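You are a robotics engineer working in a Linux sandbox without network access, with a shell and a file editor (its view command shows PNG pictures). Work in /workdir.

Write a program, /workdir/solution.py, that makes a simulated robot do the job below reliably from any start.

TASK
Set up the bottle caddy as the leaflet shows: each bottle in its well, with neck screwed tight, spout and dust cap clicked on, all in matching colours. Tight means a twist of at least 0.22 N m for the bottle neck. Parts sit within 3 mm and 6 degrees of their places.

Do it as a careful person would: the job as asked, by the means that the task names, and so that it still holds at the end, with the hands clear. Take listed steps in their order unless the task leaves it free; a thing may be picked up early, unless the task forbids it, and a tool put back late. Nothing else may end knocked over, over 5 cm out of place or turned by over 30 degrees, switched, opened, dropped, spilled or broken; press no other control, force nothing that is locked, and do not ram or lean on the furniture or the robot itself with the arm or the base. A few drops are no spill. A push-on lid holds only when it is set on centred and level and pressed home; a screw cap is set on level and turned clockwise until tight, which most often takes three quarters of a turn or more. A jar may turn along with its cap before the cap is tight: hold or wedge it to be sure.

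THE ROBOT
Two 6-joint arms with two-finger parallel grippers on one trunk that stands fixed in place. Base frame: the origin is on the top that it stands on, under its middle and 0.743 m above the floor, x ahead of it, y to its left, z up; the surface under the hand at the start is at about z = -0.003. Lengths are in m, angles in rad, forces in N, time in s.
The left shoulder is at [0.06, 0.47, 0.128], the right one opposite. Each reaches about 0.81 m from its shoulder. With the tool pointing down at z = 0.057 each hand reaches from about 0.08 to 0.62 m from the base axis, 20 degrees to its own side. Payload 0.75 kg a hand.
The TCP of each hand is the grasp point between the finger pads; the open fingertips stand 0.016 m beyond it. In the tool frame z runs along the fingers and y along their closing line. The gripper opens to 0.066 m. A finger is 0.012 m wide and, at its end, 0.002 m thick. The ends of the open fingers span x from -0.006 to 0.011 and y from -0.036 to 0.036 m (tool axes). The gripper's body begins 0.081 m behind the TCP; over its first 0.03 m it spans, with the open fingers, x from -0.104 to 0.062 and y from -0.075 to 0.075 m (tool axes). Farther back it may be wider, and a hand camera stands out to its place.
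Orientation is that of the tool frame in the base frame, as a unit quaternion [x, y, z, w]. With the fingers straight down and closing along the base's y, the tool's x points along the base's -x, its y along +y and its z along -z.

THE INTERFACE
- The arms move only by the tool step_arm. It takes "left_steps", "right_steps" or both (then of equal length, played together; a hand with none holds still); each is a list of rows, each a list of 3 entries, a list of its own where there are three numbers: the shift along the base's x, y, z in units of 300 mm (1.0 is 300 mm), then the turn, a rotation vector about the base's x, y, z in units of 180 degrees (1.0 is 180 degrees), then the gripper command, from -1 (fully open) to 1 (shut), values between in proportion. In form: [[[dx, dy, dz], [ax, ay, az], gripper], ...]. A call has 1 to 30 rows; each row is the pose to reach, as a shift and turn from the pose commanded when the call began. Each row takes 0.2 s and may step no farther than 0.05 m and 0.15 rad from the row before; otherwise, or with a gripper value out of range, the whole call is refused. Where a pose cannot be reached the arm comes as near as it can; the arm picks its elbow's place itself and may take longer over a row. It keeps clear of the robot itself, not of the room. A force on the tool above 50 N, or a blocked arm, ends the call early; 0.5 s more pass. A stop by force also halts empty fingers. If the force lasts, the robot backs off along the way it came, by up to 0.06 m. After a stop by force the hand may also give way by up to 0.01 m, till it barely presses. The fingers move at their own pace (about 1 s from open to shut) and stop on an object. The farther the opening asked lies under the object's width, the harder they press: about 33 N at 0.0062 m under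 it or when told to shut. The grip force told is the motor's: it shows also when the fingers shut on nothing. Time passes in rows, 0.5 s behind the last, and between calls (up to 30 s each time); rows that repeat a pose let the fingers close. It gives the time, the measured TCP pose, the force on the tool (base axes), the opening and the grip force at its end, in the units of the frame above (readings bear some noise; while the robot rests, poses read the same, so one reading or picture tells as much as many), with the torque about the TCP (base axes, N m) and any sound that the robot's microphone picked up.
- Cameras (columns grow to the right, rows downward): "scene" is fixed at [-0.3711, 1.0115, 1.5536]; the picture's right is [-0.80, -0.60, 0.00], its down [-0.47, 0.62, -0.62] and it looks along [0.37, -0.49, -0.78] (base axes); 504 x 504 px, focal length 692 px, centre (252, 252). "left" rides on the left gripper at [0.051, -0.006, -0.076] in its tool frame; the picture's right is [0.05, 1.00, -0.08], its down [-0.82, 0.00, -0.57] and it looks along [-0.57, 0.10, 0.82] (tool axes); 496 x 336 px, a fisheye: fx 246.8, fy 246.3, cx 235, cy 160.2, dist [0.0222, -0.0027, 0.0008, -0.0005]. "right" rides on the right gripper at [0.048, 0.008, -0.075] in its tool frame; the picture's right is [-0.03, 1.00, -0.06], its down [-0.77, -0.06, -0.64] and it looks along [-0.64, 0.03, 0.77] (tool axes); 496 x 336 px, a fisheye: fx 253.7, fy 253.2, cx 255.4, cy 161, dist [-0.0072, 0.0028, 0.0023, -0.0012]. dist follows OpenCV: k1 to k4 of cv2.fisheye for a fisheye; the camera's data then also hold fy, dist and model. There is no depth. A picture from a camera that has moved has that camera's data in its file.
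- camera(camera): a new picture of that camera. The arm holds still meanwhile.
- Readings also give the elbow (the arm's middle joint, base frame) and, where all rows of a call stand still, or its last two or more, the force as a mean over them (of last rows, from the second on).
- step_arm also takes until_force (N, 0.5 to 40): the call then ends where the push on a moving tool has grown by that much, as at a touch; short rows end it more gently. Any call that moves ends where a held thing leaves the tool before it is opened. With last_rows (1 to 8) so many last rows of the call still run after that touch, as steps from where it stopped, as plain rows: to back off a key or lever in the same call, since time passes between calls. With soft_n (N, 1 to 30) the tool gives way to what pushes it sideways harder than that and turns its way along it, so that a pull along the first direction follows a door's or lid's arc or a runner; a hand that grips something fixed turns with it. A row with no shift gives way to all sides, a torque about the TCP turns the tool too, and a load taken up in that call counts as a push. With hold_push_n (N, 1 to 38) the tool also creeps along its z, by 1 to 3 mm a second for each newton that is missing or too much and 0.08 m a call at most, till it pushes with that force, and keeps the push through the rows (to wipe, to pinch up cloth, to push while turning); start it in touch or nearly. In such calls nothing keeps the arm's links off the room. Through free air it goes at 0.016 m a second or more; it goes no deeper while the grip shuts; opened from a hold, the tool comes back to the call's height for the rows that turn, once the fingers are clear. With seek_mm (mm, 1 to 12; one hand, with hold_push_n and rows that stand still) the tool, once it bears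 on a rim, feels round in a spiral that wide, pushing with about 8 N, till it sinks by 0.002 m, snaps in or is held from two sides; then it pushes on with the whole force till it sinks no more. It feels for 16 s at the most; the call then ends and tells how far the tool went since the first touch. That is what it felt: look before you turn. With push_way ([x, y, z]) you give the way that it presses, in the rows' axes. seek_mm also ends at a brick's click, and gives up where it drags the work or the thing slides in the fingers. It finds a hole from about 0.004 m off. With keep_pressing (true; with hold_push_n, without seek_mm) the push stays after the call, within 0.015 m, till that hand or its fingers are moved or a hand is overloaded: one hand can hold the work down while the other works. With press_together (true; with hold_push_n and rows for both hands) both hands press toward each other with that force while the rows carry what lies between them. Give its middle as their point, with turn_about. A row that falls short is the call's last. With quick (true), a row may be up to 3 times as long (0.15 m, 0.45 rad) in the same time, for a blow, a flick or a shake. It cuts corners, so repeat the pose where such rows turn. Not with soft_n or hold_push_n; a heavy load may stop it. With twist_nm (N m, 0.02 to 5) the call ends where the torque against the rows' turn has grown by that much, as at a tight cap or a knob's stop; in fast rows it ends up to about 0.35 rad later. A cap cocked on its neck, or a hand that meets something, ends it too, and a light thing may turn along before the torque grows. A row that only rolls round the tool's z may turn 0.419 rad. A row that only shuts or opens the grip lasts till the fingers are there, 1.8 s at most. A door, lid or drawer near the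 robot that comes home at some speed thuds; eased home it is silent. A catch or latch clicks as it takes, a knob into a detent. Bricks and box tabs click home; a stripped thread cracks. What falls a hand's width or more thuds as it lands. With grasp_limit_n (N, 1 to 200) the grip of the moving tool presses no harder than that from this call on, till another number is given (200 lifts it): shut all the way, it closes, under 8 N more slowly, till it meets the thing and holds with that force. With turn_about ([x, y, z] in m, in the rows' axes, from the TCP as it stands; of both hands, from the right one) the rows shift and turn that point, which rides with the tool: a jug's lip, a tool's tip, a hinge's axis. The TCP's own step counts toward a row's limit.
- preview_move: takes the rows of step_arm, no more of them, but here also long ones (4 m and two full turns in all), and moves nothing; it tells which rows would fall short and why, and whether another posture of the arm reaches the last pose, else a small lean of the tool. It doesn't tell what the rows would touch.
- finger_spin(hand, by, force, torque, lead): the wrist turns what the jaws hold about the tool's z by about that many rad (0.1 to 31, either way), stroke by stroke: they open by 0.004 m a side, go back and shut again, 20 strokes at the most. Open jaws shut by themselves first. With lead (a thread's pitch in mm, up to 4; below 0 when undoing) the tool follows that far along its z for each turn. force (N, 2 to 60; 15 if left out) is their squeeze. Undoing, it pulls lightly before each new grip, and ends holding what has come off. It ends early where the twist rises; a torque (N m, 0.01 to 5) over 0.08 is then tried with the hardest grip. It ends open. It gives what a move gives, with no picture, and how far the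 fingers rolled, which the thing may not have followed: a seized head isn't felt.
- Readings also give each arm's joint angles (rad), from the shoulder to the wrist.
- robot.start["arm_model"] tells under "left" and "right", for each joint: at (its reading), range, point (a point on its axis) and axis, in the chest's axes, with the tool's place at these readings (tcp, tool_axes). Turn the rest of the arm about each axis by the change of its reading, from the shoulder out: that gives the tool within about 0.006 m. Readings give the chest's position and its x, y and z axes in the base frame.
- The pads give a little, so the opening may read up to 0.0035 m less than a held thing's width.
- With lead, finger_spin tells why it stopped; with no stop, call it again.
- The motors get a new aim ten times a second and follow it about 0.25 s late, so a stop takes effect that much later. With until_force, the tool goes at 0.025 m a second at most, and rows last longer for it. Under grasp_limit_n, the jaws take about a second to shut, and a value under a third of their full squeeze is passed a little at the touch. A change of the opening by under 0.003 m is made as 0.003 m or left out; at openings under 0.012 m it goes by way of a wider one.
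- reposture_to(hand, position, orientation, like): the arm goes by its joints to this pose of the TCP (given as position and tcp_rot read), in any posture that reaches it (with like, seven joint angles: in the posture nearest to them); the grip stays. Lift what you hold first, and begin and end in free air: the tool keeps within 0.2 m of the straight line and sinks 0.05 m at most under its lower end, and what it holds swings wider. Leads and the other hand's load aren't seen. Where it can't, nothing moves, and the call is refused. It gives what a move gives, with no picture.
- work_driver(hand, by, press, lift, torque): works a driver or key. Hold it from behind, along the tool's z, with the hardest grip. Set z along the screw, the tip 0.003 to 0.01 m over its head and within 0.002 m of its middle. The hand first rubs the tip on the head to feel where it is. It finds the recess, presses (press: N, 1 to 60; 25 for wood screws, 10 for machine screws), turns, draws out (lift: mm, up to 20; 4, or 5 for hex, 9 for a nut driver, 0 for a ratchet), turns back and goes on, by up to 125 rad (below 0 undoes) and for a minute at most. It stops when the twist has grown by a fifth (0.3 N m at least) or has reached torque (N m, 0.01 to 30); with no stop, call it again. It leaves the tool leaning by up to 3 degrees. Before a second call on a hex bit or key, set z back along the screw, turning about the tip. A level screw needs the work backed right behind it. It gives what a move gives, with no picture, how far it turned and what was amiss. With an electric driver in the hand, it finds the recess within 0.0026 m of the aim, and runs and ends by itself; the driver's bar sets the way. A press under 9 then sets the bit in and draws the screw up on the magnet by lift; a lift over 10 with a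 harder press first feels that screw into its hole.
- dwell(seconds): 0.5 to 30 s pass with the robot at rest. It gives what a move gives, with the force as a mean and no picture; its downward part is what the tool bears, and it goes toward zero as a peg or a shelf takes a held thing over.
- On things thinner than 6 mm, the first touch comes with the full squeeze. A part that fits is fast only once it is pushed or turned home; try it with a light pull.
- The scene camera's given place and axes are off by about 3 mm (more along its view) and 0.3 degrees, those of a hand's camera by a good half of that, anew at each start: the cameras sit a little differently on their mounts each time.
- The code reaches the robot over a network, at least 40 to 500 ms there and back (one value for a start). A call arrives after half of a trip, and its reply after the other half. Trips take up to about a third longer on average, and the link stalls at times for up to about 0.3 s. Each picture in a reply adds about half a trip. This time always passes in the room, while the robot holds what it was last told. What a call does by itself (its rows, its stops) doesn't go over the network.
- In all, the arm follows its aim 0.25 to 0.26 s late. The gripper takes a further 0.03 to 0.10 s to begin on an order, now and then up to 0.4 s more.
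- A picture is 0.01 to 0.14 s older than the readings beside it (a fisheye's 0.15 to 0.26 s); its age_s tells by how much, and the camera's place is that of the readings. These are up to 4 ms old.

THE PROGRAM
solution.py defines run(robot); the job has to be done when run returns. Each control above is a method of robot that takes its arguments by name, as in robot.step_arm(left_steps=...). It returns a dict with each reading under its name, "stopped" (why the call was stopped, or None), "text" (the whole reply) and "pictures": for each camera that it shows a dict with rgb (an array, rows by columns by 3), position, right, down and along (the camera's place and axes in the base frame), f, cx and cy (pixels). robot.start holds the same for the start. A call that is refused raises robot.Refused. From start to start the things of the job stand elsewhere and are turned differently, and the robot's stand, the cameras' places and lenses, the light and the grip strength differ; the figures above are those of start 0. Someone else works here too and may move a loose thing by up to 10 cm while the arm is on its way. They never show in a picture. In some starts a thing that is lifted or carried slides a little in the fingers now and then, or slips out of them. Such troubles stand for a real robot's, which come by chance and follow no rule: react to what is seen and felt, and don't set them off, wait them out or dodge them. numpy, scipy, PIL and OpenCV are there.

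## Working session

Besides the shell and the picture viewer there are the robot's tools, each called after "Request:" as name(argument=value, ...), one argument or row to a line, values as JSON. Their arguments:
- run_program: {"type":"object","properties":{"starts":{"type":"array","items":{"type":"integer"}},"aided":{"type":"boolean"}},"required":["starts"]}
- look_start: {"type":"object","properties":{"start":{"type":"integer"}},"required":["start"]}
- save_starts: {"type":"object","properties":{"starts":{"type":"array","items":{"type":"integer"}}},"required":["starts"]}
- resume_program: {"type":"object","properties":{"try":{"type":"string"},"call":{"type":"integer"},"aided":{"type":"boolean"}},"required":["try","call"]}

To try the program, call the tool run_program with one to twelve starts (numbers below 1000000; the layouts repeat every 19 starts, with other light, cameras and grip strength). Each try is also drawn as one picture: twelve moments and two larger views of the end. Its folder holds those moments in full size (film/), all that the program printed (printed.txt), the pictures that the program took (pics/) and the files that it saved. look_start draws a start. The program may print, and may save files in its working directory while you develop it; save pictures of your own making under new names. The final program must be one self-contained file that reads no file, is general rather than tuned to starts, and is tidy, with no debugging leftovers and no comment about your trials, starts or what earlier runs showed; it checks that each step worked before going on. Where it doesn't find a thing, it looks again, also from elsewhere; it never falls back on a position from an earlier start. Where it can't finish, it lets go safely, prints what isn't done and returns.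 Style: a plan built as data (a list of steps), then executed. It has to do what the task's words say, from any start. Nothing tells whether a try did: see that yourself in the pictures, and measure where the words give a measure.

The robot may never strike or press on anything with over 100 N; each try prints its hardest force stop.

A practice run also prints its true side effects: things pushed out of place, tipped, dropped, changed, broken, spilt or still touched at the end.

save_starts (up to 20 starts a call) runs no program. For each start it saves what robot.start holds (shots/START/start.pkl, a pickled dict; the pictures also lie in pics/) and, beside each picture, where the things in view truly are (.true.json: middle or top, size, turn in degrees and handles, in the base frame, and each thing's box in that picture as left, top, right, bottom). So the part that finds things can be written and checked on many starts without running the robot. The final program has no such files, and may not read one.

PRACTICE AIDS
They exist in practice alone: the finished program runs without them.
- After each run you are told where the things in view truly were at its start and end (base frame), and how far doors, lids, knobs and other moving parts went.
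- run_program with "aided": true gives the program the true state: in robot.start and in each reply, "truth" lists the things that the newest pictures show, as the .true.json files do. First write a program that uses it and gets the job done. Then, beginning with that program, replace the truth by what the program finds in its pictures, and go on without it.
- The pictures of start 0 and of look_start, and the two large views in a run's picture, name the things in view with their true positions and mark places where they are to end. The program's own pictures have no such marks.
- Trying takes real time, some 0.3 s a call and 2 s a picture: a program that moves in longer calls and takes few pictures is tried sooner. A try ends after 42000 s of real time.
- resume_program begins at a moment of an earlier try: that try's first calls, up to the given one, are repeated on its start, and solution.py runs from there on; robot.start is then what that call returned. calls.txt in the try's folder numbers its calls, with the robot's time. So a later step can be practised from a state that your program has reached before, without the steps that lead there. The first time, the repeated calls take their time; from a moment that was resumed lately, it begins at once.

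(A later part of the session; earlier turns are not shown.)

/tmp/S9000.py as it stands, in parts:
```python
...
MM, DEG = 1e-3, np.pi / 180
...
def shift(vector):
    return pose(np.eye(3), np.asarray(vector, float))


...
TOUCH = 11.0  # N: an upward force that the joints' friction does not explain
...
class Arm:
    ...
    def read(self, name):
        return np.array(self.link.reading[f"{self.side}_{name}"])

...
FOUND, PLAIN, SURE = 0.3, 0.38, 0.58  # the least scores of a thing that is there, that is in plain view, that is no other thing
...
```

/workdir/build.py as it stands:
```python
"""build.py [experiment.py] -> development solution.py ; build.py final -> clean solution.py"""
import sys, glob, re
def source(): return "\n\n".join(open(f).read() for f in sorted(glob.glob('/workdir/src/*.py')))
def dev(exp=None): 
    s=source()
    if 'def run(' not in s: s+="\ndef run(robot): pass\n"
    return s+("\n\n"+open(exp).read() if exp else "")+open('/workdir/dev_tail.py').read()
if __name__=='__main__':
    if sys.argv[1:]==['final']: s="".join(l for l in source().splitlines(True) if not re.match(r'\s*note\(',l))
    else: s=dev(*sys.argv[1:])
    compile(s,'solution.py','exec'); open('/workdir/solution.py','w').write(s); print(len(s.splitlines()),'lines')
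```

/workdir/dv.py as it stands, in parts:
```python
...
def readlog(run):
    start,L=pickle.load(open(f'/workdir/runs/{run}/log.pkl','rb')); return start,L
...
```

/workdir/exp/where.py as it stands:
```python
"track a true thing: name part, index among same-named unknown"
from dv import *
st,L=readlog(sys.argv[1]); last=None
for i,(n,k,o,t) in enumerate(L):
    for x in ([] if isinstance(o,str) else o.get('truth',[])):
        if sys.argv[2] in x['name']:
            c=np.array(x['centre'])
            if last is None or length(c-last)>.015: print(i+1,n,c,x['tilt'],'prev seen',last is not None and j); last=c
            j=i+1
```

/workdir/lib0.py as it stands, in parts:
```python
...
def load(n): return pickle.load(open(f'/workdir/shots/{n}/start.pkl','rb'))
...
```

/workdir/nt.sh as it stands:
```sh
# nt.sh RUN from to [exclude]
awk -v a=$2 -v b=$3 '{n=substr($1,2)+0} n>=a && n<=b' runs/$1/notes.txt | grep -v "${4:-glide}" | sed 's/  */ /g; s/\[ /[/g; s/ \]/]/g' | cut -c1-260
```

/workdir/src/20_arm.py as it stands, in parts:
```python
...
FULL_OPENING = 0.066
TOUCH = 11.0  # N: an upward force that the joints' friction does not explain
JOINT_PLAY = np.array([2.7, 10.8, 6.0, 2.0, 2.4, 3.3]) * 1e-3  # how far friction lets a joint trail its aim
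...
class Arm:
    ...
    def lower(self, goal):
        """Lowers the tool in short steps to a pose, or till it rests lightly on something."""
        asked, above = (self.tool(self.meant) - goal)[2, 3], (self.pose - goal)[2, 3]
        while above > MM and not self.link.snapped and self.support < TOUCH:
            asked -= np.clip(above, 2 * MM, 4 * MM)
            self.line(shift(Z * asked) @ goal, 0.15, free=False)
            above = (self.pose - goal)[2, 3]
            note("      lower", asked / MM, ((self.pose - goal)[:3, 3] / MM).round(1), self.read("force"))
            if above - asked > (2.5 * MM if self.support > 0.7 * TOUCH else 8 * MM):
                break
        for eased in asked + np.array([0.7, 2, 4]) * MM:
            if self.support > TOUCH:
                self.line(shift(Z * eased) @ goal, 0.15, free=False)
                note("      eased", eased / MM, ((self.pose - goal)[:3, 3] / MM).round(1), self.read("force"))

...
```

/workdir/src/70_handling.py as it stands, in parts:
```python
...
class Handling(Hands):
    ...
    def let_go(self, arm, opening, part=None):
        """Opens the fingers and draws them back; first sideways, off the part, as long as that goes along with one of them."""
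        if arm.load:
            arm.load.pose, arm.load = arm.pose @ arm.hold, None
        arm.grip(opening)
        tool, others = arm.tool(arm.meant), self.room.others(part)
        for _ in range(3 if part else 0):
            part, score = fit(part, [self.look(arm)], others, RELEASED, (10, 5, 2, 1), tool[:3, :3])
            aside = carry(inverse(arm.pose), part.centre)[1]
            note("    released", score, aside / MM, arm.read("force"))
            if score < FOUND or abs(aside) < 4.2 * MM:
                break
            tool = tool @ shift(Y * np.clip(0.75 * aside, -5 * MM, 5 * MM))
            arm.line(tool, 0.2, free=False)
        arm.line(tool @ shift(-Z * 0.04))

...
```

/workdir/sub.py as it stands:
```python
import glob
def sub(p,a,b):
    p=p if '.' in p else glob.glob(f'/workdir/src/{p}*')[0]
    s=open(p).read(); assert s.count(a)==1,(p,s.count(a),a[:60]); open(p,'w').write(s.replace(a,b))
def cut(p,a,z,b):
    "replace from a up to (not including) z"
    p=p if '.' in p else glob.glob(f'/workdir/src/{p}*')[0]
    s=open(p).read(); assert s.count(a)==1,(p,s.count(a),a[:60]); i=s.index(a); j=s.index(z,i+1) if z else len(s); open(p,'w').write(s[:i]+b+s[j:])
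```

Request:
run_program(
  starts=[26,27,31,32,33],
  aided=true,
)

```text
start 26: the program ran to its end; ended at 2152 s after 1638 calls; force stops 0; side effects: none; picture: runs/031_start26/film.png
truly, at the start (base frame, m): lime bottle middle [0.513, 0.413, 0.055], turned 174.0 degrees; orange bottle middle [0.44, 0.028, 0.055], turned -134.0 degrees; hibiscus bottle middle [0.401, 0.335, 0.055], turned 18.0 degrees; agave bottle middle [0.339, -0.333, 0.055], turned -91.0 degrees; copper jigger middle [0.059, 0.212, 0.044], turned 147.0 degrees; bottle neck middle [0.13, 0.046, 0.023], turned -70.0 degrees; pour spout middle [0.329, -0.426, 0.011], turned 19.0 degrees; dust cap middle [0.37, 0.506, 0.006], turned 179.0 degrees; bottle neck middle [0.183, -0.336, 0.023], turned -167.0 degrees; pour spout middle [0.386, -0.21, 0.011], turned -56.0 degrees; dust cap middle [0.23, 0.221, 0.006], turned 119.0 degrees; bottle neck middle [0.198, -0.102, 0.023], turned 137.0 degrees; pour spout middle [0.263, -0.419, 0.011], turned -142.0 degrees; dust cap middle [0.309, 0.4, 0.006], turned 53.0 degrees; bottle neck middle [0.565, -0.28, 0.023], turned 58.0 degrees; pour spout middle [0.271, -0.318, 0.011], turned -2.0 degrees
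truly, at the end (base frame, m): lime bottle middle [0.318, 0.171, 0.075], turned -3.0 degrees; orange bottle middle [0.314, 0.088, 0.075], turned -3.0 degrees; hibiscus bottle middle [0.308, 0.003, 0.075], turned -3.0 degrees; agave bottle middle [0.304, -0.082, 0.075], turned 87.0 degrees; copper jigger middle [0.3, -0.159, 0.064], turned 143.0 degrees; bottle neck middle [0.318, 0.171, 0.145], turned -162.0 degrees; pour spout middle [0.318, 0.171, 0.186], turned 167.0 degrees; dust cap middle [0.318, 0.171, 0.202], turned 85.0 degrees; bottle neck middle [0.314, 0.088, 0.145], turned -108.0 degrees; pour spout middle [0.314, 0.088, 0.186], turned -172.0 degrees; dust cap middle [0.314, 0.088, 0.202], turned -175.0 degrees; bottle neck middle [0.308, 0.003, 0.145], turned 145.0 degrees; pour spout middle [0.308, 0.003, 0.186], turned -57.0 degrees; dust cap middle [0.308, 0.003, 0.202], turned 150.0 degrees; bottle neck middle [0.304, -0.082, 0.145], turned 91.0 degrees; pour spout middle [0.304, -0.082, 0.186], turned -77.0 degrees
tighten red neck: the red bottle is not where it should be
insert green spout: the green spout is not where it should be
insert yellow cap: the fingers did not close rightly on the yellow cap
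The caddy is set up.

start 27: the program ran to its end; ended at 2181 s after 1599 calls; force stops 1, the hardest at 50 N; side effects: none; picture: runs/031_start27/film.png
truly, at the start (base frame, m): lime bottle middle [0.47, 0.2, 0.043], turned 28.0 degrees; orange bottle middle [0.422, 0.431, 0.043], turned 33.0 degrees; hibiscus bottle middle [0.436, -0.133, 0.043], turned 142.0 degrees; agave bottle middle [0.204, 0.336, 0.043], turned -172.0 degrees; copper jigger middle [0.484, 0.333, 0.033], turned -66.0 degrees; bottle neck middle [0.334, -0.52, 0.014], turned 163.0 degrees; pour spout middle [0.189, -0.301, 0.003], turned -165.0 degrees; dust cap middle [0.436, 0.039, -0.001], turned 150.0 degrees; bottle neck middle [0.337, -0.371, 0.014], turned 142.0 degrees; pour spout middle [0.245, -0.491, 0.003], turned -93.0 degrees; dust cap middle [0.2, 0.194, -0.001], turned 105.0 degrees; bottle neck middle [0.148, -0.045, 0.014], turned -89.0 degrees; pour spout middle [0.189, -0.403, 0.003], turned -27.0 degrees; dust cap middle [0.41, 0.213, -0.001], turned 157.0 degrees; bottle neck middle [0.554, -0.354, 0.014], turned -157.0 degrees; pour spout middle [0.54, -0.269, 0.003], turned 150.0 degrees
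truly, at the end (base frame, m): lime bottle middle [0.352, 0.085, 0.06], turned -6.0 degrees; orange bottle middle [0.344, 0.01, 0.06], turned -96.0 degrees; hibiscus bottle middle [0.336, -0.065, 0.06], turned 84.0 degrees; agave bottle middle [0.327, -0.14, 0.06], turned -6.0 degrees; copper jigger middle [0.318, -0.211, 0.05], turned 70.0 degrees; bottle neck middle [0.352, 0.085, 0.123], turned -119.0 degrees; pour spout middle [0.352, 0.085, 0.16], turned -160.0 degrees; dust cap middle [0.352, 0.085, 0.174], turned 59.0 degrees; bottle neck middle [0.344, 0.01, 0.123], turned 41.0 degrees; pour spout middle [0.344, 0.01, 0.16], turned -156.0 degrees; dust cap middle [0.344, 0.01, 0.174], turned 154.0 degrees; bottle neck middle [0.336, -0.065, 0.123], turned 124.0 degrees; pour spout middle [0.336, -0.065, 0.16], turned -121.0 degrees; dust cap middle [0.336, -0.065, 0.174], turned 151.0 degrees; bottle neck middle [0.327, -0.14, 0.123], turned 67.0 degrees; pour spout middle [0.327, -0.14, 0.16], turned -33.0 degrees
clear green cap: the left arm did not get there: stopped in row 3 (left hand): the force on the tool passed its limit at 50 N (the readings are from after the stop); the commanded pose is now the measured one
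insert yellow cap: the left arm did not get there: stopped in row 7 (left hand): the held thing left the tool; the commanded pose is now the measured one
insert yellow cap: the yellow cap lies the other way round
insert yellow cap: the yellow cap lies the other way round
The caddy is set up.

start 31: the program ran to its end; ended at 2241 s after 1461 calls; force stops 1, the hardest at 50 N; side effects: none; picture: runs/031_start31/film.png
truly, at the start (base frame, m): lime bottle middle [0.416, 0.397, 0.046], turned -158.0 degrees; orange bottle middle [0.199, 0.147, 0.046], turned -100.0 degrees; hibiscus bottle middle [0.251, 0.537, 0.046], turned 52.0 degrees; agave bottle middle [0.533, 0.498, 0.046], turned -155.0 degrees; copper jigger middle [0.144, 0.037, 0.036], turned -107.0 degrees; bottle neck middle [0.267, -0.415, 0.018], turned 76.0 degrees; pour spout middle [0.498, -0.179, 0.007], turned -134.0 degrees; dust cap middle [0.253, 0.46, 0.003], turned 173.0 degrees; bottle neck middle [0.112, -0.121, 0.018], turned 105.0 degrees; pour spout middle [0.152, -0.325, 0.007], turned -86.0 degrees; dust cap middle [0.49, 0.386, 0.003], turned 161.0 degrees; bottle neck middle [0.218, -0.269, 0.018], turned -46.0 degrees; pour spout middle [0.373, -0.519, 0.007], turned -27.0 degrees; dust cap middle [0.177, 0.289, 0.003], turned 134.0 degrees; bottle neck middle [0.024, -0.151, 0.018], turned -130.0 degrees; pour spout middle [0.481, -0.455, 0.007], turned 31.0 degrees
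truly, at the end (base frame, m): lime bottle middle [0.304, 0.143, 0.063], turned 85.0 degrees; orange bottle middle [0.297, 0.07, 0.063], turned 175.0 degrees; hibiscus bottle middle [0.29, -0.002, 0.063], turned -95.0 degrees; agave bottle middle [0.283, -0.075, 0.063], turned 85.0 degrees; copper jigger middle [0.277, -0.143, 0.053], turned -73.0 degrees; bottle neck middle [0.304, 0.143, 0.124], turned 172.0 degrees; pour spout middle [0.304, 0.143, 0.159], turned -152.0 degrees; dust cap middle [0.304, 0.143, 0.172], turned -147.0 degrees; bottle neck middle [0.297, 0.07, 0.124], turned 24.0 degrees; pour spout middle [0.297, 0.07, 0.159], turned -144.0 degrees; dust cap middle [0.297, 0.07, 0.172], turned -146.0 degrees; bottle neck middle [0.29, -0.002, 0.124], turned 50.0 degrees; pour spout middle [0.29, -0.002, 0.159], turned -162.0 degrees; dust cap middle [0.29, -0.002, 0.172], turned -145.0 degrees; bottle neck middle [0.283, -0.075, 0.124], turned -9.0 degrees; pour spout middle [0.283, -0.075, 0.159], turned -85.0 degrees
insert green cap: the left arm did not get there: out of reach
insert green cap: the left arm did not get there: stopped in row 3 (left hand): the force on the tool passed its limit at 50 N (the readings are from after the stop); the commanded pose is now the measured one
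The caddy is set up.

start 32: the program ran to its end; ended at 3012 s after 1849 calls; force stops 0; side effects: none; picture: runs/031_start32/film.png
truly, at the start (base frame, m): lime bottle middle [0.22, -0.441, 0.046], turned -79.0 degrees; orange bottle middle [0.395, 0.278, 0.046], turned -11.0 degrees; hibiscus bottle middle [0.461, 0.18, 0.046], turned 145.0 degrees; agave bottle middle [0.487, 0.344, 0.046], turned -171.0 degrees; copper jigger middle [0.148, 0.172, 0.035], turned 115.0 degrees; bottle neck middle [0.589, -0.333, 0.014], turned 61.0 degrees; pour spout middle [0.444, -0.156, 0.003], turned -13.0 degrees; dust cap middle [0.441, 0.452, -0.002], turned 63.0 degrees; bottle neck middle [0.381, -0.467, 0.014], turned -126.0 degrees; pour spout middle [0.291, -0.341, 0.003], turned -107.0 degrees; dust cap middle [0.188, 0.228, -0.002], turned -136.0 degrees; bottle neck middle [0.127, -0.216, 0.014], turned 77.0 degrees; pour spout middle [0.515, -0.289, 0.003], turned -17.0 degrees; dust cap middle [0.339, 0.407, -0.002], turned 70.0 degrees; bottle neck middle [0.228, -0.223, 0.014], turned -26.0 degrees; pour spout middle [0.251, -0.052, 0.003], turned 100.0 degrees
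truly, at the end (base frame, m): lime bottle middle [0.336, 0.134, 0.064], turned 171.0 degrees; orange bottle middle [0.323, 0.054, 0.064], turned -9.0 degrees; hibiscus bottle middle [0.31, -0.027, 0.064], turned 81.0 degrees; agave bottle middle [0.298, -0.107, 0.064], turned 171.0 degrees; copper jigger middle [0.284, -0.182, 0.054], turned 121.0 degrees; bottle neck middle [0.336, 0.134, 0.132], turned -3.0 degrees; pour spout middle [0.336, 0.134, 0.172], turned -168.0 degrees; dust cap middle [0.336, 0.134, 0.186], turned -151.0 degrees; bottle neck middle [0.323, 0.054, 0.132], turned 77.0 degrees; pour spout middle [0.323, 0.054, 0.172], turned -167.0 degrees; dust cap middle [0.323, 0.054, 0.186], turned 57.0 degrees; bottle neck middle [0.31, -0.027, 0.132], turned 68.0 degrees; pour spout middle [0.31, -0.027, 0.172], turned 179.0 degrees; dust cap middle [0.31, -0.027, 0.186], turned -151.0 degrees; bottle neck middle [0.298, -0.107, 0.132], turned -170.0 degrees; pour spout middle [0.298, -0.107, 0.172], turned -18.0 degrees
insert yellow bottle: the walnut caddy is not where it should be
insert green neck: the right arm did not get there: stopped in row 5 (right hand): the held thing left the tool; the commanded pose is now the measured one
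insert orange neck: the orange neck does not sit right
insert red neck: the red bottle is not where it should be
insert yellow neck: the yellow bottle is not where it should be
insert green neck: the left arm did not get there: stopped in row 3 (left hand): the held thing left the tool; the commanded pose is now the measured one
insert green cap: the left arm did not get there: stopped in row 7 (left hand): the held thing left the tool; the commanded pose is now the measured one
insert red cap: the red cap does not go in
The caddy is set up.

start 33: the program ran to its end; ended at 2014 s after 1502 calls; force stops 0; side effects: none; picture: runs/031_start33/film.png
truly, at the start (base frame, m): lime bottle middle [0.406, 0.259, 0.047], turned -76.0 degrees; orange bottle middle [0.595, 0.306, 0.047], turned -116.0 degrees; hibiscus bottle middle [0.566, -0.252, 0.047], turned 92.0 degrees; agave bottle middle [0.351, 0.497, 0.047], turned -47.0 degrees; copper jigger middle [0.456, 0.024, 0.037], turned 165.0 degrees; bottle neck middle [0.444, -0.088, 0.016], turned -2.0 degrees; pour spout middle [0.423, -0.171, 0.005], turned -35.0 degrees; dust cap middle [0.165, 0.155, 0.0], turned 93.0 degrees; bottle neck middle [0.145, 0.09, 0.016], turned 47.0 degrees; pour spout middle [0.142, -0.229, 0.005], turned -158.0 degrees; dust cap middle [0.51, 0.354, 0.0], turned 95.0 degrees; bottle neck middle [0.307, -0.327, 0.016], turned 149.0 degrees; pour spout middle [0.514, -0.404, 0.005], turned -105.0 degrees; dust cap middle [0.505, 0.298, 0.0], turned 96.0 degrees; bottle neck middle [0.193, -0.316, 0.016], turned -135.0 degrees; pour spout middle [0.324, -0.503, 0.005], turned 25.0 degrees
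truly, at the end (base frame, m): lime bottle middle [0.344, 0.154, 0.066], turned 174.0 degrees; orange bottle middle [0.337, 0.073, 0.066], turned 84.0 degrees; hibiscus bottle middle [0.329, -0.006, 0.066], turned -96.0 degrees; agave bottle middle [0.321, -0.086, 0.066], turned 84.0 degrees; copper jigger middle [0.313, -0.16, 0.055], turned 158.0 degrees; bottle neck middle [0.344, 0.154, 0.132], turned -156.0 degrees; pour spout middle [0.344, 0.154, 0.171], turned 108.0 degrees; dust cap middle [0.344, 0.154, 0.186], turned 32.0 degrees; bottle neck middle [0.337, 0.073, 0.132], turned 35.0 degrees; pour spout middle [0.337, 0.073, 0.171], turned 180.0 degrees; dust cap middle [0.337, 0.073, 0.186], turned -135.0 degrees; bottle neck middle [0.329, -0.006, 0.132], turned -60.0 degrees; pour spout middle [0.329, -0.006, 0.171], turned -149.0 degrees; dust cap middle [0.329, -0.006, 0.186], turned -163.0 degrees; bottle neck middle [0.321, -0.086, 0.132], turned -130.0 degrees; pour spout middle [0.321, -0.086, 0.171], turned -30.0 degrees
insert green neck: the green neck is not where it should be
The caddy is set up.
```

```bash
cd /workdir; for r in 26 27 31 32 33; do echo == $r; grep "SETBACK\|robot:" runs/031_start$r/notes.txt | grep -v "snap'\]\|twist\|torque" | cut -c1-130; done; sh nt.sh 031_start27 70 125 | cut -c1-150 | tail -50
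```

```text
== 26
[629] SETBACK tighten red neck the red bottle is not where it should be
[765] SETBACK insert green spout the green spout is not where it should be
[1457] SETBACK insert yellow cap the fingers did not close rightly on the yellow cap
== 27
[104]    robot: step_arm ['stopped in row 3 (left hand): the force on the tool passed its limit at 50 N (the readings are from aft
[105] SETBACK clear green cap the left arm did not get there: stopped in row 3 (left hand): the force on the tool passed its limit
[1393]    robot: step_arm ['stopped in row 7 (left hand): the held thing left the tool; the commanded pose is now the measured one
[1394] SETBACK insert yellow cap the left arm did not get there: stopped in row 7 (left hand): the held thing left the tool; the c
[1411] SETBACK insert yellow cap the yellow cap lies the other way round
[1419] SETBACK insert yellow cap the yellow cap lies the other way round
== 31
[936]    robot: step_arm ["left hand out of reach, approached as far as the arm can: row 2 (row 2: the arm would meet the robot's 
[937] SETBACK insert green cap the left arm did not get there: out of reach
[1265]    robot: step_arm ['stopped in row 3 (left hand): the force on the tool passed its limit at 50 N (the readings are from af
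[1266] SETBACK insert green cap the left arm did not get there: stopped in row 3 (left hand): the force on the tool passed its lim
== 32
[354] SETBACK insert yellow bottle the walnut caddy is not where it should be
[379]    robot: step_arm ['stopped in row 5 (right hand): the held thing left the tool; the commanded pose is now the measured one
[380] SETBACK insert green neck the right arm did not get there: stopped in row 5 (right hand): the held thing left the tool; the 
[490] SETBACK insert orange neck the orange neck does not sit right
[581] SETBACK insert red neck the red bottle is not where it should be
[619] SETBACK insert yellow neck the yellow bottle is not where it should be
[688]    robot: step_arm ['stopped in row 3 (left hand): the held thing left the tool; the commanded pose is now the measured one'
[689] SETBACK insert green neck the left arm did not get there: stopped in row 3 (left hand): the held thing left the tool; the co
[1451]    robot: step_arm ['stopped in row 7 (left hand): the held thing left the tool; the commanded pose is now the measured one
[1452] SETBACK insert green cap the left arm did not get there: stopped in row 7 (left hand): the held thing left the tool; the co
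[1566] SETBACK insert red cap the red cap does not go in
== 33
[369] SETBACK insert green neck the green neck is not where it should be
[70] socket rack 0.5445 [0.4213 -0.3612 -0.0002]
[70] socket rack 0.5491 [0.4212 -0.3613 -0.0001]
[70] socket rack 0.5512 [0.4212 -0.3613 -0.0001]
[70] [[126. 0. 0. 7.]
[70] None [-0.0003 -0.0045 1.] {'green': np.int64(-150), 'orange': np.int64(-72), 'red': np.int64(6), 'yellow': np.int64(84)}
[70] STEP clear copper jigger 
[70] STEP clear green neck 
[70] STEP clear orange neck 
[70] STEP clear red neck 
[70] STEP clear yellow neck 
[70] STEP clear green spout 
[70] STEP clear orange spout 
[70] STEP clear red spout 
[70] STEP clear yellow spout 
[70] STEP clear green cap 
[70] clear green cap 26.87 8.897
[75] refit green cap 1 0.88 [-1.1 0.8 1.] [0.5 -0.3 0.1] #0
[79] settle 2 [1.8 -0.2 2.]
[80] refit green cap 2 0.92 [0.1 -0. 0.4] [0.3 -0.2 -0.1] #1
[83] settle 2 [0.3 0.5 -1.4]
[84] refit green cap 2 0.92 [-0.1 -0.2 -0.3] [-0.3 0.1 -0.1] #2
[85] lower 0.3167 [0.1 1.9 -1.8] [-3.6 3.5 2.8]
[86] took green cap 12.1 14.81 1.9 0 [-5.4 6. -0.5]
[88] hold green cap 0.78 [0.4 0.2 -1.] [-0. 2.4 -0.1] #3
[88] choice green cap [7.5, 24.7, 36.1] left 88
[92] hold green cap 0.8 [-1.3 0. -0.3] [-0. 1.3 -0.] #4
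[94] lower 6 [0.7 0.4 5.8] [-0.7 -0.9 4.6]
[95] lower 2 [0.7 -0.1 2.1] [0.1 -0.2 9.5]
[96] lower -0.1373 [0.7 -0.1 2.1] [0.1 3.8 19.8]
[97] eased 0.5627 [0.7 -0.1 2.1] [-0.4 2.7 10.8]
[99] released 0.8692 6.46 [2.6 14.6 17.3]
[101] released 0.8659 5.62 [5.3 26.5 26.4]
[103] released 0.8634 5.33 [4.4 31.8 31.6]
[104] robot: step_arm ['stopped in row 3 (left hand): the force on the tool passed its limit at 50 N (the readings are from after the stop); the comma
[105] SETBACK clear green cap the left arm did not get there: stopped in row 3 (left hand): the force on the tool passed its limit at 50 N (the readin
[113] relocate green cap [0.94, 0.0] [0.0507 0.2 -0.0025] [0.0498 0.2008 -0.0007] [0.872 -0.489 -0.0213] ['#5', '#6', '#7']
[113] STEP clear orange cap 
[113] STEP clear red cap 
[113] STEP clear yellow cap 
[113] STEP clear green cap 
[113] STEP insert green bottle checkpoint 113
[113] choice green bottle [0.3, inf] left 0
[117] refit green bottle 1 0.8 [-0.4 1. -0.3] [0. 0. -0.1] #8
[118] settle 0 [0.7 -0. -0.5]
[119] refit green bottle 2 0.78 [-0.1 -0.1 -0.1] [0. 0.1 0.2] #9
[120] settle 0 [-0.6 0.2 -0.3]
[121] refit green bottle 2 0.62 [-0.1 -0. -0.8] [0.1 0.1 0.4] #10
[122] lower 0.8226 [-0.6 0.6 -0.9] [-3.8 2.1 0.5]
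[123] took green bottle 45.3 46.17 33.1 0 [0.6 0. -0.2]
[125] hold green bottle 0.62 [0. 0.2 0.5] [0.3 0.3 0.] #11
```

View /workdir/runs/031_start32/film.png

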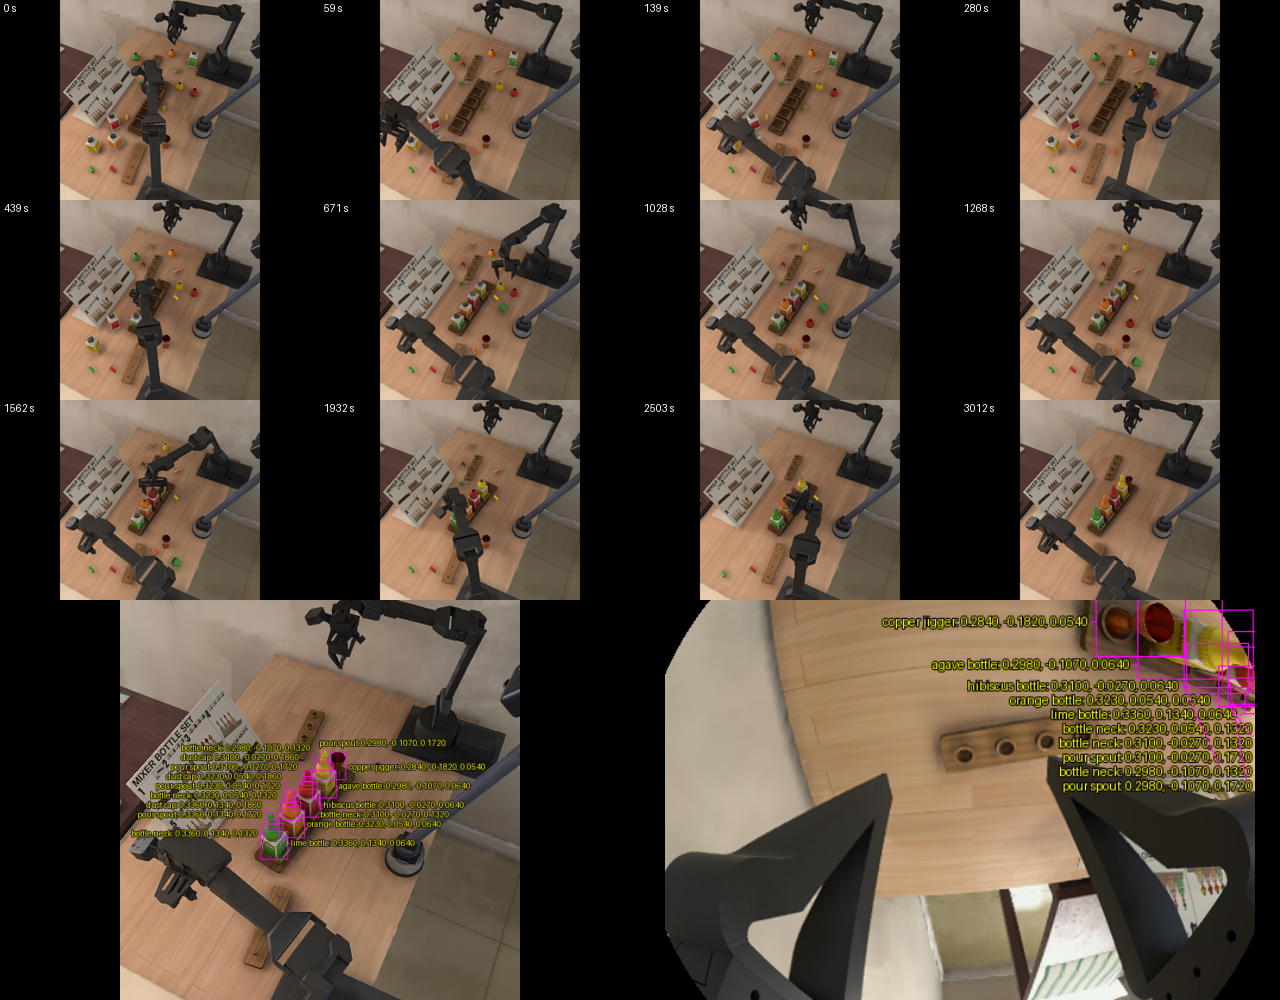

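```bash
cd /workdir && sh nt.sh 031_start31 925 945 | cut -c1-260; sh nt.sh 031_start31 1255 1330 "settle\|slid" | cut -c1-150; ./py exp/where.py 031_start31 "dust cap" | head -20
```

```text
[929] refit green cap 1 0.88 [-0.5 -1.6 1.9] [1.9 -0.3 -1.2] #200
[930] settle 0 [-0.5 0.4 0.9]
[931] refit green cap 2 0.88 [0.1 -0.8 0.9] [0.2 -0.1 0.2] #201
[934] settle 2 [0.4 -0.4 1.]
[935] refit green cap 2 0.91 [0.2 1.3 -0.7] [0.7 -0.1 -0.] #202
[936] robot: step_arm ["left hand out of reach, approached as far as the arm can: row 2 (row 2: the arm would meet the robot's body; short by 0.004 m and 0.017 rad)"]
[937] SETBACK insert green cap the left arm did not get there: out of reach
[943] relocate green cap [0.82, 0.0] [0.2452 0.4603 0.0045] [0.2456 0.4611 0.0037] [-0.1391 -0.9901 -0.0176] ['#203', '#204', '#205']
[943] STEP insert orange cap checkpoint 943
[943] choice orange cap [18.7, inf, 9.8, inf] left 98
[1255] glide 2 [1.5 1.7 -1.5] [5.7 4.4 0.7 2. 2.8 0.]
[1255] lower 6 [1.5 1.7 4.5] [-0.1 1.5 1.9]
[1256] glide 2 [1.3 1. 1.3] [4. -3.6 -0.8 3.9 6.7 -6.8]
[1256] lower 2 [1.3 1. 3.3] [-0.2 1.7 8.9]
[1257] glide 2 [1.7 0.6 4.2] [5.6 -10.4 -3.7 3.9 14.2 -6.8]
[1257] lower -1.341 [1.7 0.6 2.9] [-0.2 4.1 16.2]
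[1258] glide 2 [1.8 0.6 3.5] [5.7 -8.6 -3.1 3.4 12.1 -5.8]
[1258] eased -0.6411 [1.8 0.6 2.9] [-0.5 4. 9.5]
[1260] released 0.8797 6.205 [0.3 11.1 15.7]
[1261] glide 3 [1.9 11.1 3.7] [16.4 -20. 15.6 11.2 32.1 -7.8]
[1262] released 0.8513 5.983 [-3.3 28.4 25.6]
[1263] glide 2 [2.2 14.7 3.9] [20.6 -20.8 18.1 14.4 44.9 -9.9]
[1264] released 0.869 5.262 [-4.8 33.8 30.]
[1265] robot: step_arm ['stopped in row 3 (left hand): the force on the tool passed its limit at 50 N (the readings are from after the stop); the comm
[1266] SETBACK insert green cap the left arm did not get there: stopped in row 3 (left hand): the force on the tool passed its limit at 50 N (the read
[1268] glide 46 [0.1 -0.1 -0.1] [0.2 5.1 -5.8 -2.5 6.9 -3.4]
[1270] glide 9 [-0.2 0.6 -1.] [1.6 -3.2 7.5 -0.5 -4.7 2.1]
[1272] glide 12 [-1. -0.3 -0.] [-3.4 -5.5 5.6 0.8 -4.4 -4.]
[1274] glide 22 [0.9 -0.6 -0.7] [0.9 0.5 1.4 1.9 -4.2 4.3]
[1276] glide 9 [-0.4 0.7 0.8] [1.4 -1.4 -2.2 -4.6 3.5 -2.2]
[1278] glide 7 [-1.8 0.7 -1.1] [-4.3 -0.2 4.2 0.3 2.4 3.3]
[1280] glide 14 [1. -1.2 0.1] [-1.1 5. -7.7 2. 0.2 -4.5]
[1283] glide 28 [0.4 -0.2 -0.] [1.5 0.5 -0.9 -0.3 -0.8 -3.]
[1285] glide 8 [-0.4 -0.2 1.4] [-0.6 3.9 -9.5 1.3 8.1 9.5]
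[1287] glide 12 [1.1 1.4 2.] [3.1 -1.6 -3.7 -0.4 0.8 5.4]
[1289] glide 9 [0.4 -0.5 -3.3] [0.1 2.9 5.9 -1.3 -4. -3.1]
[1291] glide 11 [0.4 -0.6 -0.2] [-2. 0.9 0.9 4.2 -3. -6.9]
[1293] glide 19 [0.1 1.4 -0.6] [2.6 -0.3 3.4 1.7 -2.1 0.1]
[1295] glide 16 [-1.3 -1.4 -1.] [-4.1 -0.1 3.4 1. -3.9 1.3]
[1297] glide 12 [0.2 -0. 1.3] [1.4 0.6 -4.7 -2.3 3.7 2.]
[1299] glide 11 [-0.1 -0.2 1.3] [-0.7 -1.7 -2.7 0.2 0.9 -0.7]
[1301] glide 2 [-0.1 -0.1 1.5] [-0.6 -1.8 -3.1 0.1 1.4 -0.6]
[1302] glide 17 [2.8 1.6 -0.9] [-0.7 10.4 -8.2 8.4 -2.5 -6.5]
[1304] glide 9 [1.6 1. -0.1] [-4.5 3.2 -1.1 10.1 -5.3 -6.2]
[1306] glide 12 [0.4 1.1 -0.5] [2.9 -2.4 3. 0.7 -8.2 5.6]
[1308] glide 22 [4.4 0.5 -1.] [-10. 11.1 -12.3 0.1 10.3 -11.4]
[1310] glide 9 [2.3 -0.2 -0.1] [-7.8 1. -1.6 2.7 -0.5 -2.9]
[1312] glide 7 [1.7 -2.3 -1.4] [-4.2 -4.3 10.9 -1.8 -3. -9.4]
[1314] glide 14 [-0.2 4. 3.6] [5.5 17.9 -42. 1.2 25. -1.8]
[1317] glide 28 [3.2 -3. -0.7] [0.6 -14.2 24.3 -16.5 -13.3 0.6]
[1319] glide 8 [-0.6 -1. -1.5] [5.2 -3.8 14.8 -8.1 -3.3 6.4]
[1321] glide 12 [-0.8 2.7 4.5] [6.1 1.8 -13.6 -7.7 -2. -0.6]
[1323] glide 9 [-0.8 0.9 -1.5] [3.2 3.9 -0.4 -3. 3.8 3.2]
[1325] glide 11 [-0.2 2.2 0.1] [4.5 -1.8 4.1 -1.8 -8.6 6.]
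[1327] glide 19 [-0.9 2.1 -0.9] [6.9 -0.7 5.2 -2.5 1.5 5.2]
[1329] glide 16 [2.1 0.1 1.1] [-1.9 10.5 -21. -3.5 16.3 6.9]
1 reposture_to [0.253 0.46  0.003] 91 prev seen False
1 reposture_to [0.49  0.386 0.003] 91 prev seen 1
1 reposture_to [0.177 0.289 0.003] 91 prev seen 1
2 reposture_to [0.253 0.46  0.003] 91 prev seen 1
2 reposture_to [0.49  0.386 0.003] 91 prev seen 2
2 reposture_to [0.177 0.289 0.003] 91 prev seen 2
3 step_arm [0.253 0.46  0.003] 91 prev seen 2
3 step_arm [0.49  0.386 0.003] 91 prev seen 3
3 step_arm [0.177 0.289 0.003] 91 prev seen 3
4 step_arm [0.253 0.46  0.003] 91 prev seen 3
4 step_arm [0.49  0.386 0.003] 91 prev seen 4
4 step_arm [0.177 0.289 0.003] 91 prev seen 4
5 camera [0.253 0.46  0.003] 91 prev seen 4
5 camera [0.49  0.386 0.003] 91 prev seen 5
5 camera [0.177 0.289 0.003] 91 prev seen 5
6 step_arm [0.253 0.46  0.003] 91 prev seen 5
6 step_arm [0.49  0.386 0.003] 91 prev seen 6
6 step_arm [0.177 0.289 0.003] 91 prev seen 6
7 camera [0.253 0.46  0.003] 91 prev seen 6
7 camera [0.49  0.386 0.003] 91 prev seen 7Traceback (most recent call last):
  File "/workdir/exp/where.py", line 8, in <module>
    if last is None or length(c-last)>.015: print(i+1,n,c,x['tilt'],'prev seen',last is not None and j); last=c
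                                            ~~~~~^^^^^^^^^^^^^^^^^^^^^^^^^^^^^^^^^^^^^^^^^^^^^^^^^^^^^^
BrokenPipeError: [Errno 32] Broken pipe
```

```bash
cd /workdir && cat > /tmp/e.py <<'EOF'
from sub import *
sub('20','''            if above - asked > (2.5 * MM if self.support > 0.7 * TOUCH else 8 * MM):''','''            if above - asked > (2.5 * MM if self.support > BRUSH else 8 * MM):''')
sub('20','''        for eased in asked + np.array([0.7, 2, 4]) * MM:
            if self.support > TOUCH:''','''        for eased in asked + np.array([0.8, 1.8, 3, 5]) * MM:
            if self.support > BRUSH:''')
sub('20','''TOUCH = 11.0  # N: an upward force that the joints' friction does not explain''','''BRUSH, TOUCH = 7.0, 11.0  # N: upward forces that the joints' friction seldom and never explains''')
sub('70','''            if score < FOUND or abs(aside) < 4.2 * MM:
                break
            tool = tool @ shift''','''            if score < FOUND or abs(aside) < 4.2 * MM or arm.support > BRUSH:
                break
            tool = shift(Z * MM) @ tool @ shift''')
EOF
PYTHONPATH=. python3 /tmp/e.py; X="glide\|settle\|slid\|swung"; sh nt.sh 031_start26 758 772 $X | cut -c1-170; sh nt.sh 031_start26 1445 1464 $X | cut -c1-170; echo; sh nt.sh 031_start32 343 354 $X | cut -c1-170;  sh nt.sh 031_start32 482 498 $X | cut -c1-170; sh nt.sh 031_start32 1540 1566 $X | cut -c1-170; echo; sh nt.sh 031_start33 360 378 $X | cut -c1-170
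```

```text
[759] refit red bottle 1 0.79 [-0.9 0.4 0.1] [-0. -0. -1.2] #178
[760] seated 0.7 [-0.6 0.3 0.1] 1.119 #179 ([('bottle', [308, 3, 75], 0), ('neck', [308, 3, 145], 0)], array([307.7, 6.9, 145.7]))
[760] caddy 0.6 [-0.9 0.3 0.] -2.929
[760] STEP insert green spout checkpoint 760
[760] choice green spout [inf, 6.5] right 60
[765] refit green spout 1 0 [-0.2 0. -0.] [-0. -0. 0.4] #180
[765] SETBACK insert green spout the green spout is not where it should be
[771] green spout 0 [0.3837 -0.3626 0.0099] 3 0.8405
[771] relocate green spout [0.0, 0.0, 0.84] [0.332 -0.4227 0.0109] [0.3837 -0.3626 0.0099] [-0.6645 -0.7471 -0.0141] ['#181', '#182', '#183']
[771] STEP insert orange spout checkpoint 771
[771] choice orange spout [1167492.1, 6.5] right 68
[1446] refit yellow cap 1 0.65 [0.1 -1.8 -0.2] [-1. 0. 1.2] #332
[1448] refit yellow cap 2 0.67 [0.1 -0.2 -0.] [-0.3 0.1 -0.2] #333
[1450] refit yellow cap 2 0.78 [0.2 0.7 0.4] [0. -0. 0.2] #334
[1451] lower -0.4305 [0.9 -0.6 1.1] [1. 0.2 3.1]
[1452] lower -2.43 [0.6 -0.8 -0.9] [1.9 0.3 3.6]
[1454] took yellow cap 23.3 16.53 1.3 0.822 [-4.3 0.2 2.4]
[1456] released 0.8352 -0.1828 [-1.2 -1.1 2.3]
[1457] SETBACK insert yellow cap the fingers did not close rightly on the yellow cap
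[1463] relocate yellow cap [0.69, 0.0] [0.511 0.3405 0.0041] [0.5105 0.3414 0.0042] [0.0184 0.9974 -0.0704] ['#335', '#336', '#337']
[1463] STEP insert yellow cap checkpoint 1463
[1463] choice yellow cap [7.7, inf] left 45

[343] lower 4.03 [-1. 0. 2.3] [9.3 -18.5 2.]
[344] lower 1.78 [-1. 0. 2.3] [8.9 -17.4 3.8]
[345] lower -0.4775 [-0.9 0.1 2.] [9.4 -16.3 4.6]
[346] lower -2.521 [-1.1 0.1 2.3] [8. -15.3 5.7]
[347] lower -4.8 [-1. 0.2 1.8] [7.2 -14.8 7.6]
[348] lower -6.8 [-0.9 0. 2.3] [6.5 -13.1 7.7]
[349] hold yellow bottle 0.35 [0.2 -0.1 -0.1] [0. 0.1 0.4] #72
[350] in -3 [-0.2 0.7 -1.] 0.1648 ([('bottle', [330, -109, 65], 1)], array([324.7, -110.2, 63.6]))
[352] released 0.4741 -0.7685 [3.5 -7.3 2.7]
[354] refit walnut caddy 1 0 [0. 0. 0.] [0. 0. 0.] #73
[354] SETBACK insert yellow bottle the walnut caddy is not where it should be
[482] lower -5.517 [-1.4 1.3 1.3] [4.9 10.2 4.1]
[483] lower -7.517 [-1.7 1.2 1.4] [8.2 14.8 5.6]
[484] hold orange neck 0.54 [0.1 -0. 0.] [0.1 -0.9 -0.] #116
[485] in 2 [-1.6 1.6 3.4] 1.704 ([('bottle', [326, 51, 64], 0), ('neck', [326, 50, 137], 0)], array([321.3, 48.5, 138.3]))
[487] released 0.6237 1.733 [3. 5.3 3.2]
[489] refit orange bottle 1 0.26 [-0.5 -3. -0.3] [0. 0. -2.] #117
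[490] seated 0.7 [-9.1 -0.7 6.1] 1.916 #118 ([('bottle', [326, 51, 64], 0), ('neck', [326, 51, 137], 0)], array([321.3, 48.5, 138.3]))
[490] SETBACK insert orange neck the orange neck does not sit right
[497] relocate orange neck [0.68, 0.68] [0.3213 0.0485 0.1383] [0.3212 0.0492 0.1378] [0.0055 -0.0053 1.] ['#119', '#120', '#121']
[497] refit orange bottle 3 0.45 [-2.7 -1.2 -1.8] [0. 0. -5.4] #122
[498] seated 0.69 [-6.5 -1.3 6.4] 0.3905 #123 ([('bottle', [326, 51, 64], 0), ('neck', [326, 51, 137], 0)], array([321.2, 49.2, 137.8]))
[498] STEP insert red neck checkpoint 498
[498] choice red neck [4.9, 1.5] right 0
[1540] took red cap 13.1 15.91 3.0 0 [0.9 -0.6 -0.5]
[1542] hold red cap 0.74 [-0.3 0.2 -0.2] [-0.2 -0.7 -0.6] #357
[1547] hold red cap 0.82 [-0.3 0.1 0.4] [-0. -0.4 -0.] #358
[1547] refit red bottle 1 0.78 [0.5 -0.2 1.4] [-0. 0. 0.] #359
[1552] hold red cap 0.79 [-0.2 0. 0.3] [0. -0.4 0.] #360
[1552] refit red bottle 1 0.8 [-0.1 0.3 0.4] [0. 0. -0.1] #361
[1554] hold red cap 0.81 [-0.2 0. 0.3] [-0. -0.2 -0.1] #362
[1554] refit red bottle 1 0.83 [0.2 -0.1 0.2] [-0. 0. 0.3] #363
[1559] lower 10.87 [-1.3 -1.4 12.] [-0.9 2. 2.5]
[1560] lower 6.866 [-2.6 -3.2 7.7] [0.1 -3.4 2.2]
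[1561] lower 2.866 [-2.5 -3.3 7.] [1. -3.5 3.4]
[1562] lower -1.134 [-2.8 -3.1 6.2] [0.5 -3.5 5.5]
[1563] lower -5.134 [-2.6 -3.9 5.7] [-0.7 -1. 7.7]
[1564] hold red cap 0.67 [0.5 0.1 -0.2] [0.4 0.8 1.] #364
[1565] in 20.13 [-1.8 -4.4 27.4] 3.186 ([('bottle', [310, -26, 64], 0), ('neck', [311, -26, 132], 0), ('spout', [311, -26, 172], 0), ('cap', [306, -29, 217], 4)], array([
[1566] SETBACK insert red cap the red cap does not go in
[1566] choice red cap [7.5, 24.6, 36.0] left 68

[360] released 0.5596 -5.83 [6. 10.7 2.1]
[362] released 0.6016 -2.182 [5.9 10.5 2.3]
[364] refit green neck 1 0.63 [-0.1 -0.2 0.5] [-1.1 -1.1 0.9] #82
[364] choice green neck [1.0, 4.3] left -7
[369] refit green neck 1 0.01 [-0.1 -0.2 0.] [-0. 0. 0.] #83
[369] SETBACK insert green neck the green neck is not where it should be
[376] green neck 0 [0.1421 -0.1064 0.0153] 3 0.8581
[376] relocate green neck [0.0, 0.0, 0.86] [0.1511 -0.0402 0.0182] [0.1421 -0.1064 0.0153] [-0.0003 0.0106 0.9999] ['#84', '#85', '#86']
[376] STEP insert orange neck checkpoint 376
[376] choice orange neck [1.6, 2.8] left -7
```

```bash
cd /workdir && cat > exp/creep.py <<'EOF'
import pickle,sys,re,numpy as np
for run in sys.argv[1:]:
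    st,L=pickle.load(open(f'runs/{run}/log.pkl','rb')); N=open(f'runs/{run}/notes.txt').read()
    steps=[(int(m[1]),m[2]) for m in re.finditer(r'\[(\d+)\] STEP (\w+ \w+ \w+)',N)]; last={}; out=[]; first={}
    for i,(n,k,o,t) in enumerate(L):
        if n!='camera' or isinstance(o,str): continue
        ev=[]
        for x in o['truth']:
            if x['name'].endswith(' bottle') and x['foot_top_z'][0]>.005 and x['foot_top_z'][0]<.024 and x['tilt']<3:
                c=np.array(x['centre'][:2])*1e3; nm=x['name'][:3]
                if nm in last and 3.5<np.linalg.norm(c-last[nm])<60: ev.append(f"{nm}{(c-last[nm]).round().astype(int).tolist()}"); last[nm]=c
                if nm not in last or np.linalg.norm(c-last[nm])>=60: last[nm]=first[nm]=c
        if ev: out.append(f"[{i+1} {[s for j,s in steps if j<=i][-1]}] "+' '.join(ev))
    print(run,{k:(last[k]-first[k]).round().astype(int).tolist() for k in last}); print('   '+'\n   '.join(out))
EOF
python3 exp/creep.py 031_start{26,27,31,32,33} 029_start{21,24,29}
```

```text
031_start26 {'lim': [0, 0], 'ora': [0, 0], 'hib': [0, 0], 'aga': [0, 0]}
   
031_start27 {'lim': [0, 0], 'ora': [0, 0], 'hib': [0, 0], 'aga': [0, 0]}
   
031_start31 {'lim': [0, 0], 'ora': [0, 0], 'hib': [0, 0], 'aga': [-3, 2]}
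   [1205 insert yellow cap] aga[-3, 2]
031_start32 {'lim': [1, -1], 'ora': [-12, -1], 'hib': [-22, 1], 'aga': [-33, 2]}
   [382 insert green neck] lim[-3, -2] ora[-9, -3] hib[-15, -2] aga[-20, -2]
   [1129 tighten green neck] lim[4, 1] hib[-7, 3] aga[-13, 4]
   [1250 insert orange spout] ora[-3, 2]
031_start33 {'lim': [0, 0], 'ora': [0, 0], 'hib': [2, 3], 'aga': [0, 0]}
   [1006 click red spout] hib[2, 3]
029_start21 {'lim': [0, 0], 'ora': [0, 0], 'hib': [0, 0], 'aga': [0, 0]}
   
029_start24 {'lim': [0, 0], 'ora': [0, 0], 'hib': [0, 0], 'aga': [0, 0]}
   
029_start29 {'lim': [0, 0], 'hib': [0, 0], 'aga': [0, 0], 'ora': [0, 0]}
   
```

```bash
cd /workdir && sh nt.sh 031_start32 354 392 "settle\|slid\|swung\|lower" | cut -c1-190; sh nt.sh 031_start32 1105 1131 "settle\|slid\|swung\|glide" | cut -c1-150; cat > /tmp/t.py <<'EOF'
from dv import *
st,L=readlog('031_start32')
for i in range(352,390):
    n,k,o,t=L[i]
    if n=='camera': print(i+1,k['camera'],[(x['name'][:3],(np.array(x['centre'])*1e3).round().astype(int).tolist()) for x in o['truth'] if x['name'] in('agave bottle','lime bottle')])
EOF
./py /tmp/t.py
```

```text
[354] refit walnut caddy 1 0 [0. 0. 0.] [0. 0. 0.] #73
[354] SETBACK insert yellow bottle the walnut caddy is not where it should be
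[356] glide 35 [0.9 1.2 -2.6] [1.6 3.5 0.4 1.8 4.5 -1.4]
[359] glide 35 [0.6 1.7 -2.4] [2. 1.3 4.3 2. 2.3 -0.6]
[361] glide 14 [0.9 0.5 -0.] [2.6 -0.8 1.2 -2.5 -0.8 1.8]
[362] relocate yellow bottle [0.73, 0.71] [0.3247 -0.1102 0.0636] [0.3251 -0.1119 0.0639] [-0.0165 0.0024 0.9999] ['#74', '#75', '#76']
[362] refit walnut caddy 3 0.69 [-0.2 -0.1 -1.7] [0.1 -0. -0.] #77
[363] seated 0.69 [-0. -1.2 -0.2] 0.8655 #78 ([('bottle', [330, -109, 64], 0)], array([325.1, -111.9, 63.9]))
[363] caddy 0.67 [-0.2 0.1 -0.] -1.745
[363] STEP insert yellow bottle checkpoint 363
[363] STEP insert green neck checkpoint 363
[363] choice green neck [inf, 4.3] right -30
[364] glide 19 [1.2 0.1 1.1] [-1.6 2. -5.7 4.2 -0. 6.]
[365] glide 18 [-1.1 -1.8 1.6] [-0.2 -5.1 0.2 -10.2 4.3 9.1]
[367] glide 8 [0.3 -1.6 2.8] [-2.1 -6.3 0.6 -3.1 0.4 2.5]
[368] refit green neck 1 0.79 [-0.7 1.4 -1.2] [0. -0. 0.7] #79
[369] glide 6 [-0.8 0.4 0.5] [2.5 -1.3 -1.7 -7.3 4.5 3.4]
[373] refit green neck 2 0.73 [0. -0.1 0.4] [0. -0. 0.4] #80
[374] glide 4 [-0.2 -2.7 0.6] [-5.5 -0.9 -0.6 -0.7 6.2 -5.]
[376] refit green neck 2 0.65 [-0. -0.1 0.4] [-0. -0. 0.5] #81
[377] glide 2 [0.7 0.2 0.5] [-0.1 -0.9 0.9 3. -3.8 -4.2]
[378] took green neck 48.4 49.2 12.9 1.066 [0.9 -0.7 0.8]
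[379] robot: step_arm ['stopped in row 5 (right hand): the held thing left the tool; the commanded pose is now the measured one']
[380] SETBACK insert green neck the right arm did not get there: stopped in row 5 (right hand): the held thing left the tool; the commanded pose is now the measured one
[380] choice green neck [7.0, 24.6, 36.0] right -30
[381] glide 23 [-0.1 -0.9 -1.] [-1.8 -1.6 6.2 2.7 -2.5 -6.1]
[383] glide 9 [-2.7 1.2 0.4] [6.5 0.1 -0.6 3.7 -0.7 -1.7]
[386] glide 6 [1.8 0.2 -1.6] [-2.1 6.7 -5.4 -5.6 1.6 4.6]
[388] glide 30 [-0.4 0.1 -0.2] [1.6 1.7 -1.6 -1. 1.8 0.4]
[390] glide 12 [0.8 -0.7 2.3] [-2.9 -7.5 2.7 0.3 -2.8 -1.1]
[1105] refit green neck 1 0.61 [-0. -0.7 -0.] [0. 0. 0.3] #262
[1112] robot: step_arm ['stopped in row 12 (left hand): the torque grew by the amount asked; the commanded pose is now the measured one']
[1113] stroke 3.837 3.927 0.005665 49.2 [1.1 1.5 -1.7]
[1118] refit green neck 1 0.65 [-0.1 0.6 0.4] [0. 0. 0.1] #263
[1123] robot: step_arm ['stopped in row 3 (left hand): the torque grew by the amount asked; the commanded pose is now the measured one']
[1124] stroke 0.01688 3.927 -0.01276 48.2 [0.8 0.6 1.1]
[1125] inch 0.06885 0.2907 48.2
[1126] inch 0.06786 0.5986 48.2
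[1129] released 0.6439 0.6225 [2.8 -4.2 1.]
[1131] refit green bottle 1 0.67 [1.5 0.5 0.8] [-0. 0. -2.5] #264
354 left [('lim', [337, 136, 64]), ('aga', [330, -109, 64])]
357 left [('lim', [337, 136, 64]), ('aga', [330, -109, 64])]
360 left [('lim', [337, 136, 64]), ('aga', [330, -109, 64])]
362 left [('lim', [337, 136, 64]), ('aga', [330, -109, 64])]
363 left [('lim', [337, 136, 64]), ('aga', [330, -109, 64])]
366 right [('lim', [337, 136, 64]), ('aga', [330, -109, 64])]
368 right [('lim', [337, 136, 64]), ('aga', [330, -109, 64])]
373 right [('lim', [337, 136, 64]), ('aga', [330, -109, 64])]
376 right [('lim', [337, 136, 64]), ('aga', [330, -109, 64])]
382 right [('lim', [333, 133, 64]), ('aga', [310, -111, 64])]
384 right [('lim', [333, 133, 64]), ('aga', [310, -111, 64])]
389 right [('lim', [333, 133, 64]), ('aga', [310, -111, 64])]
```

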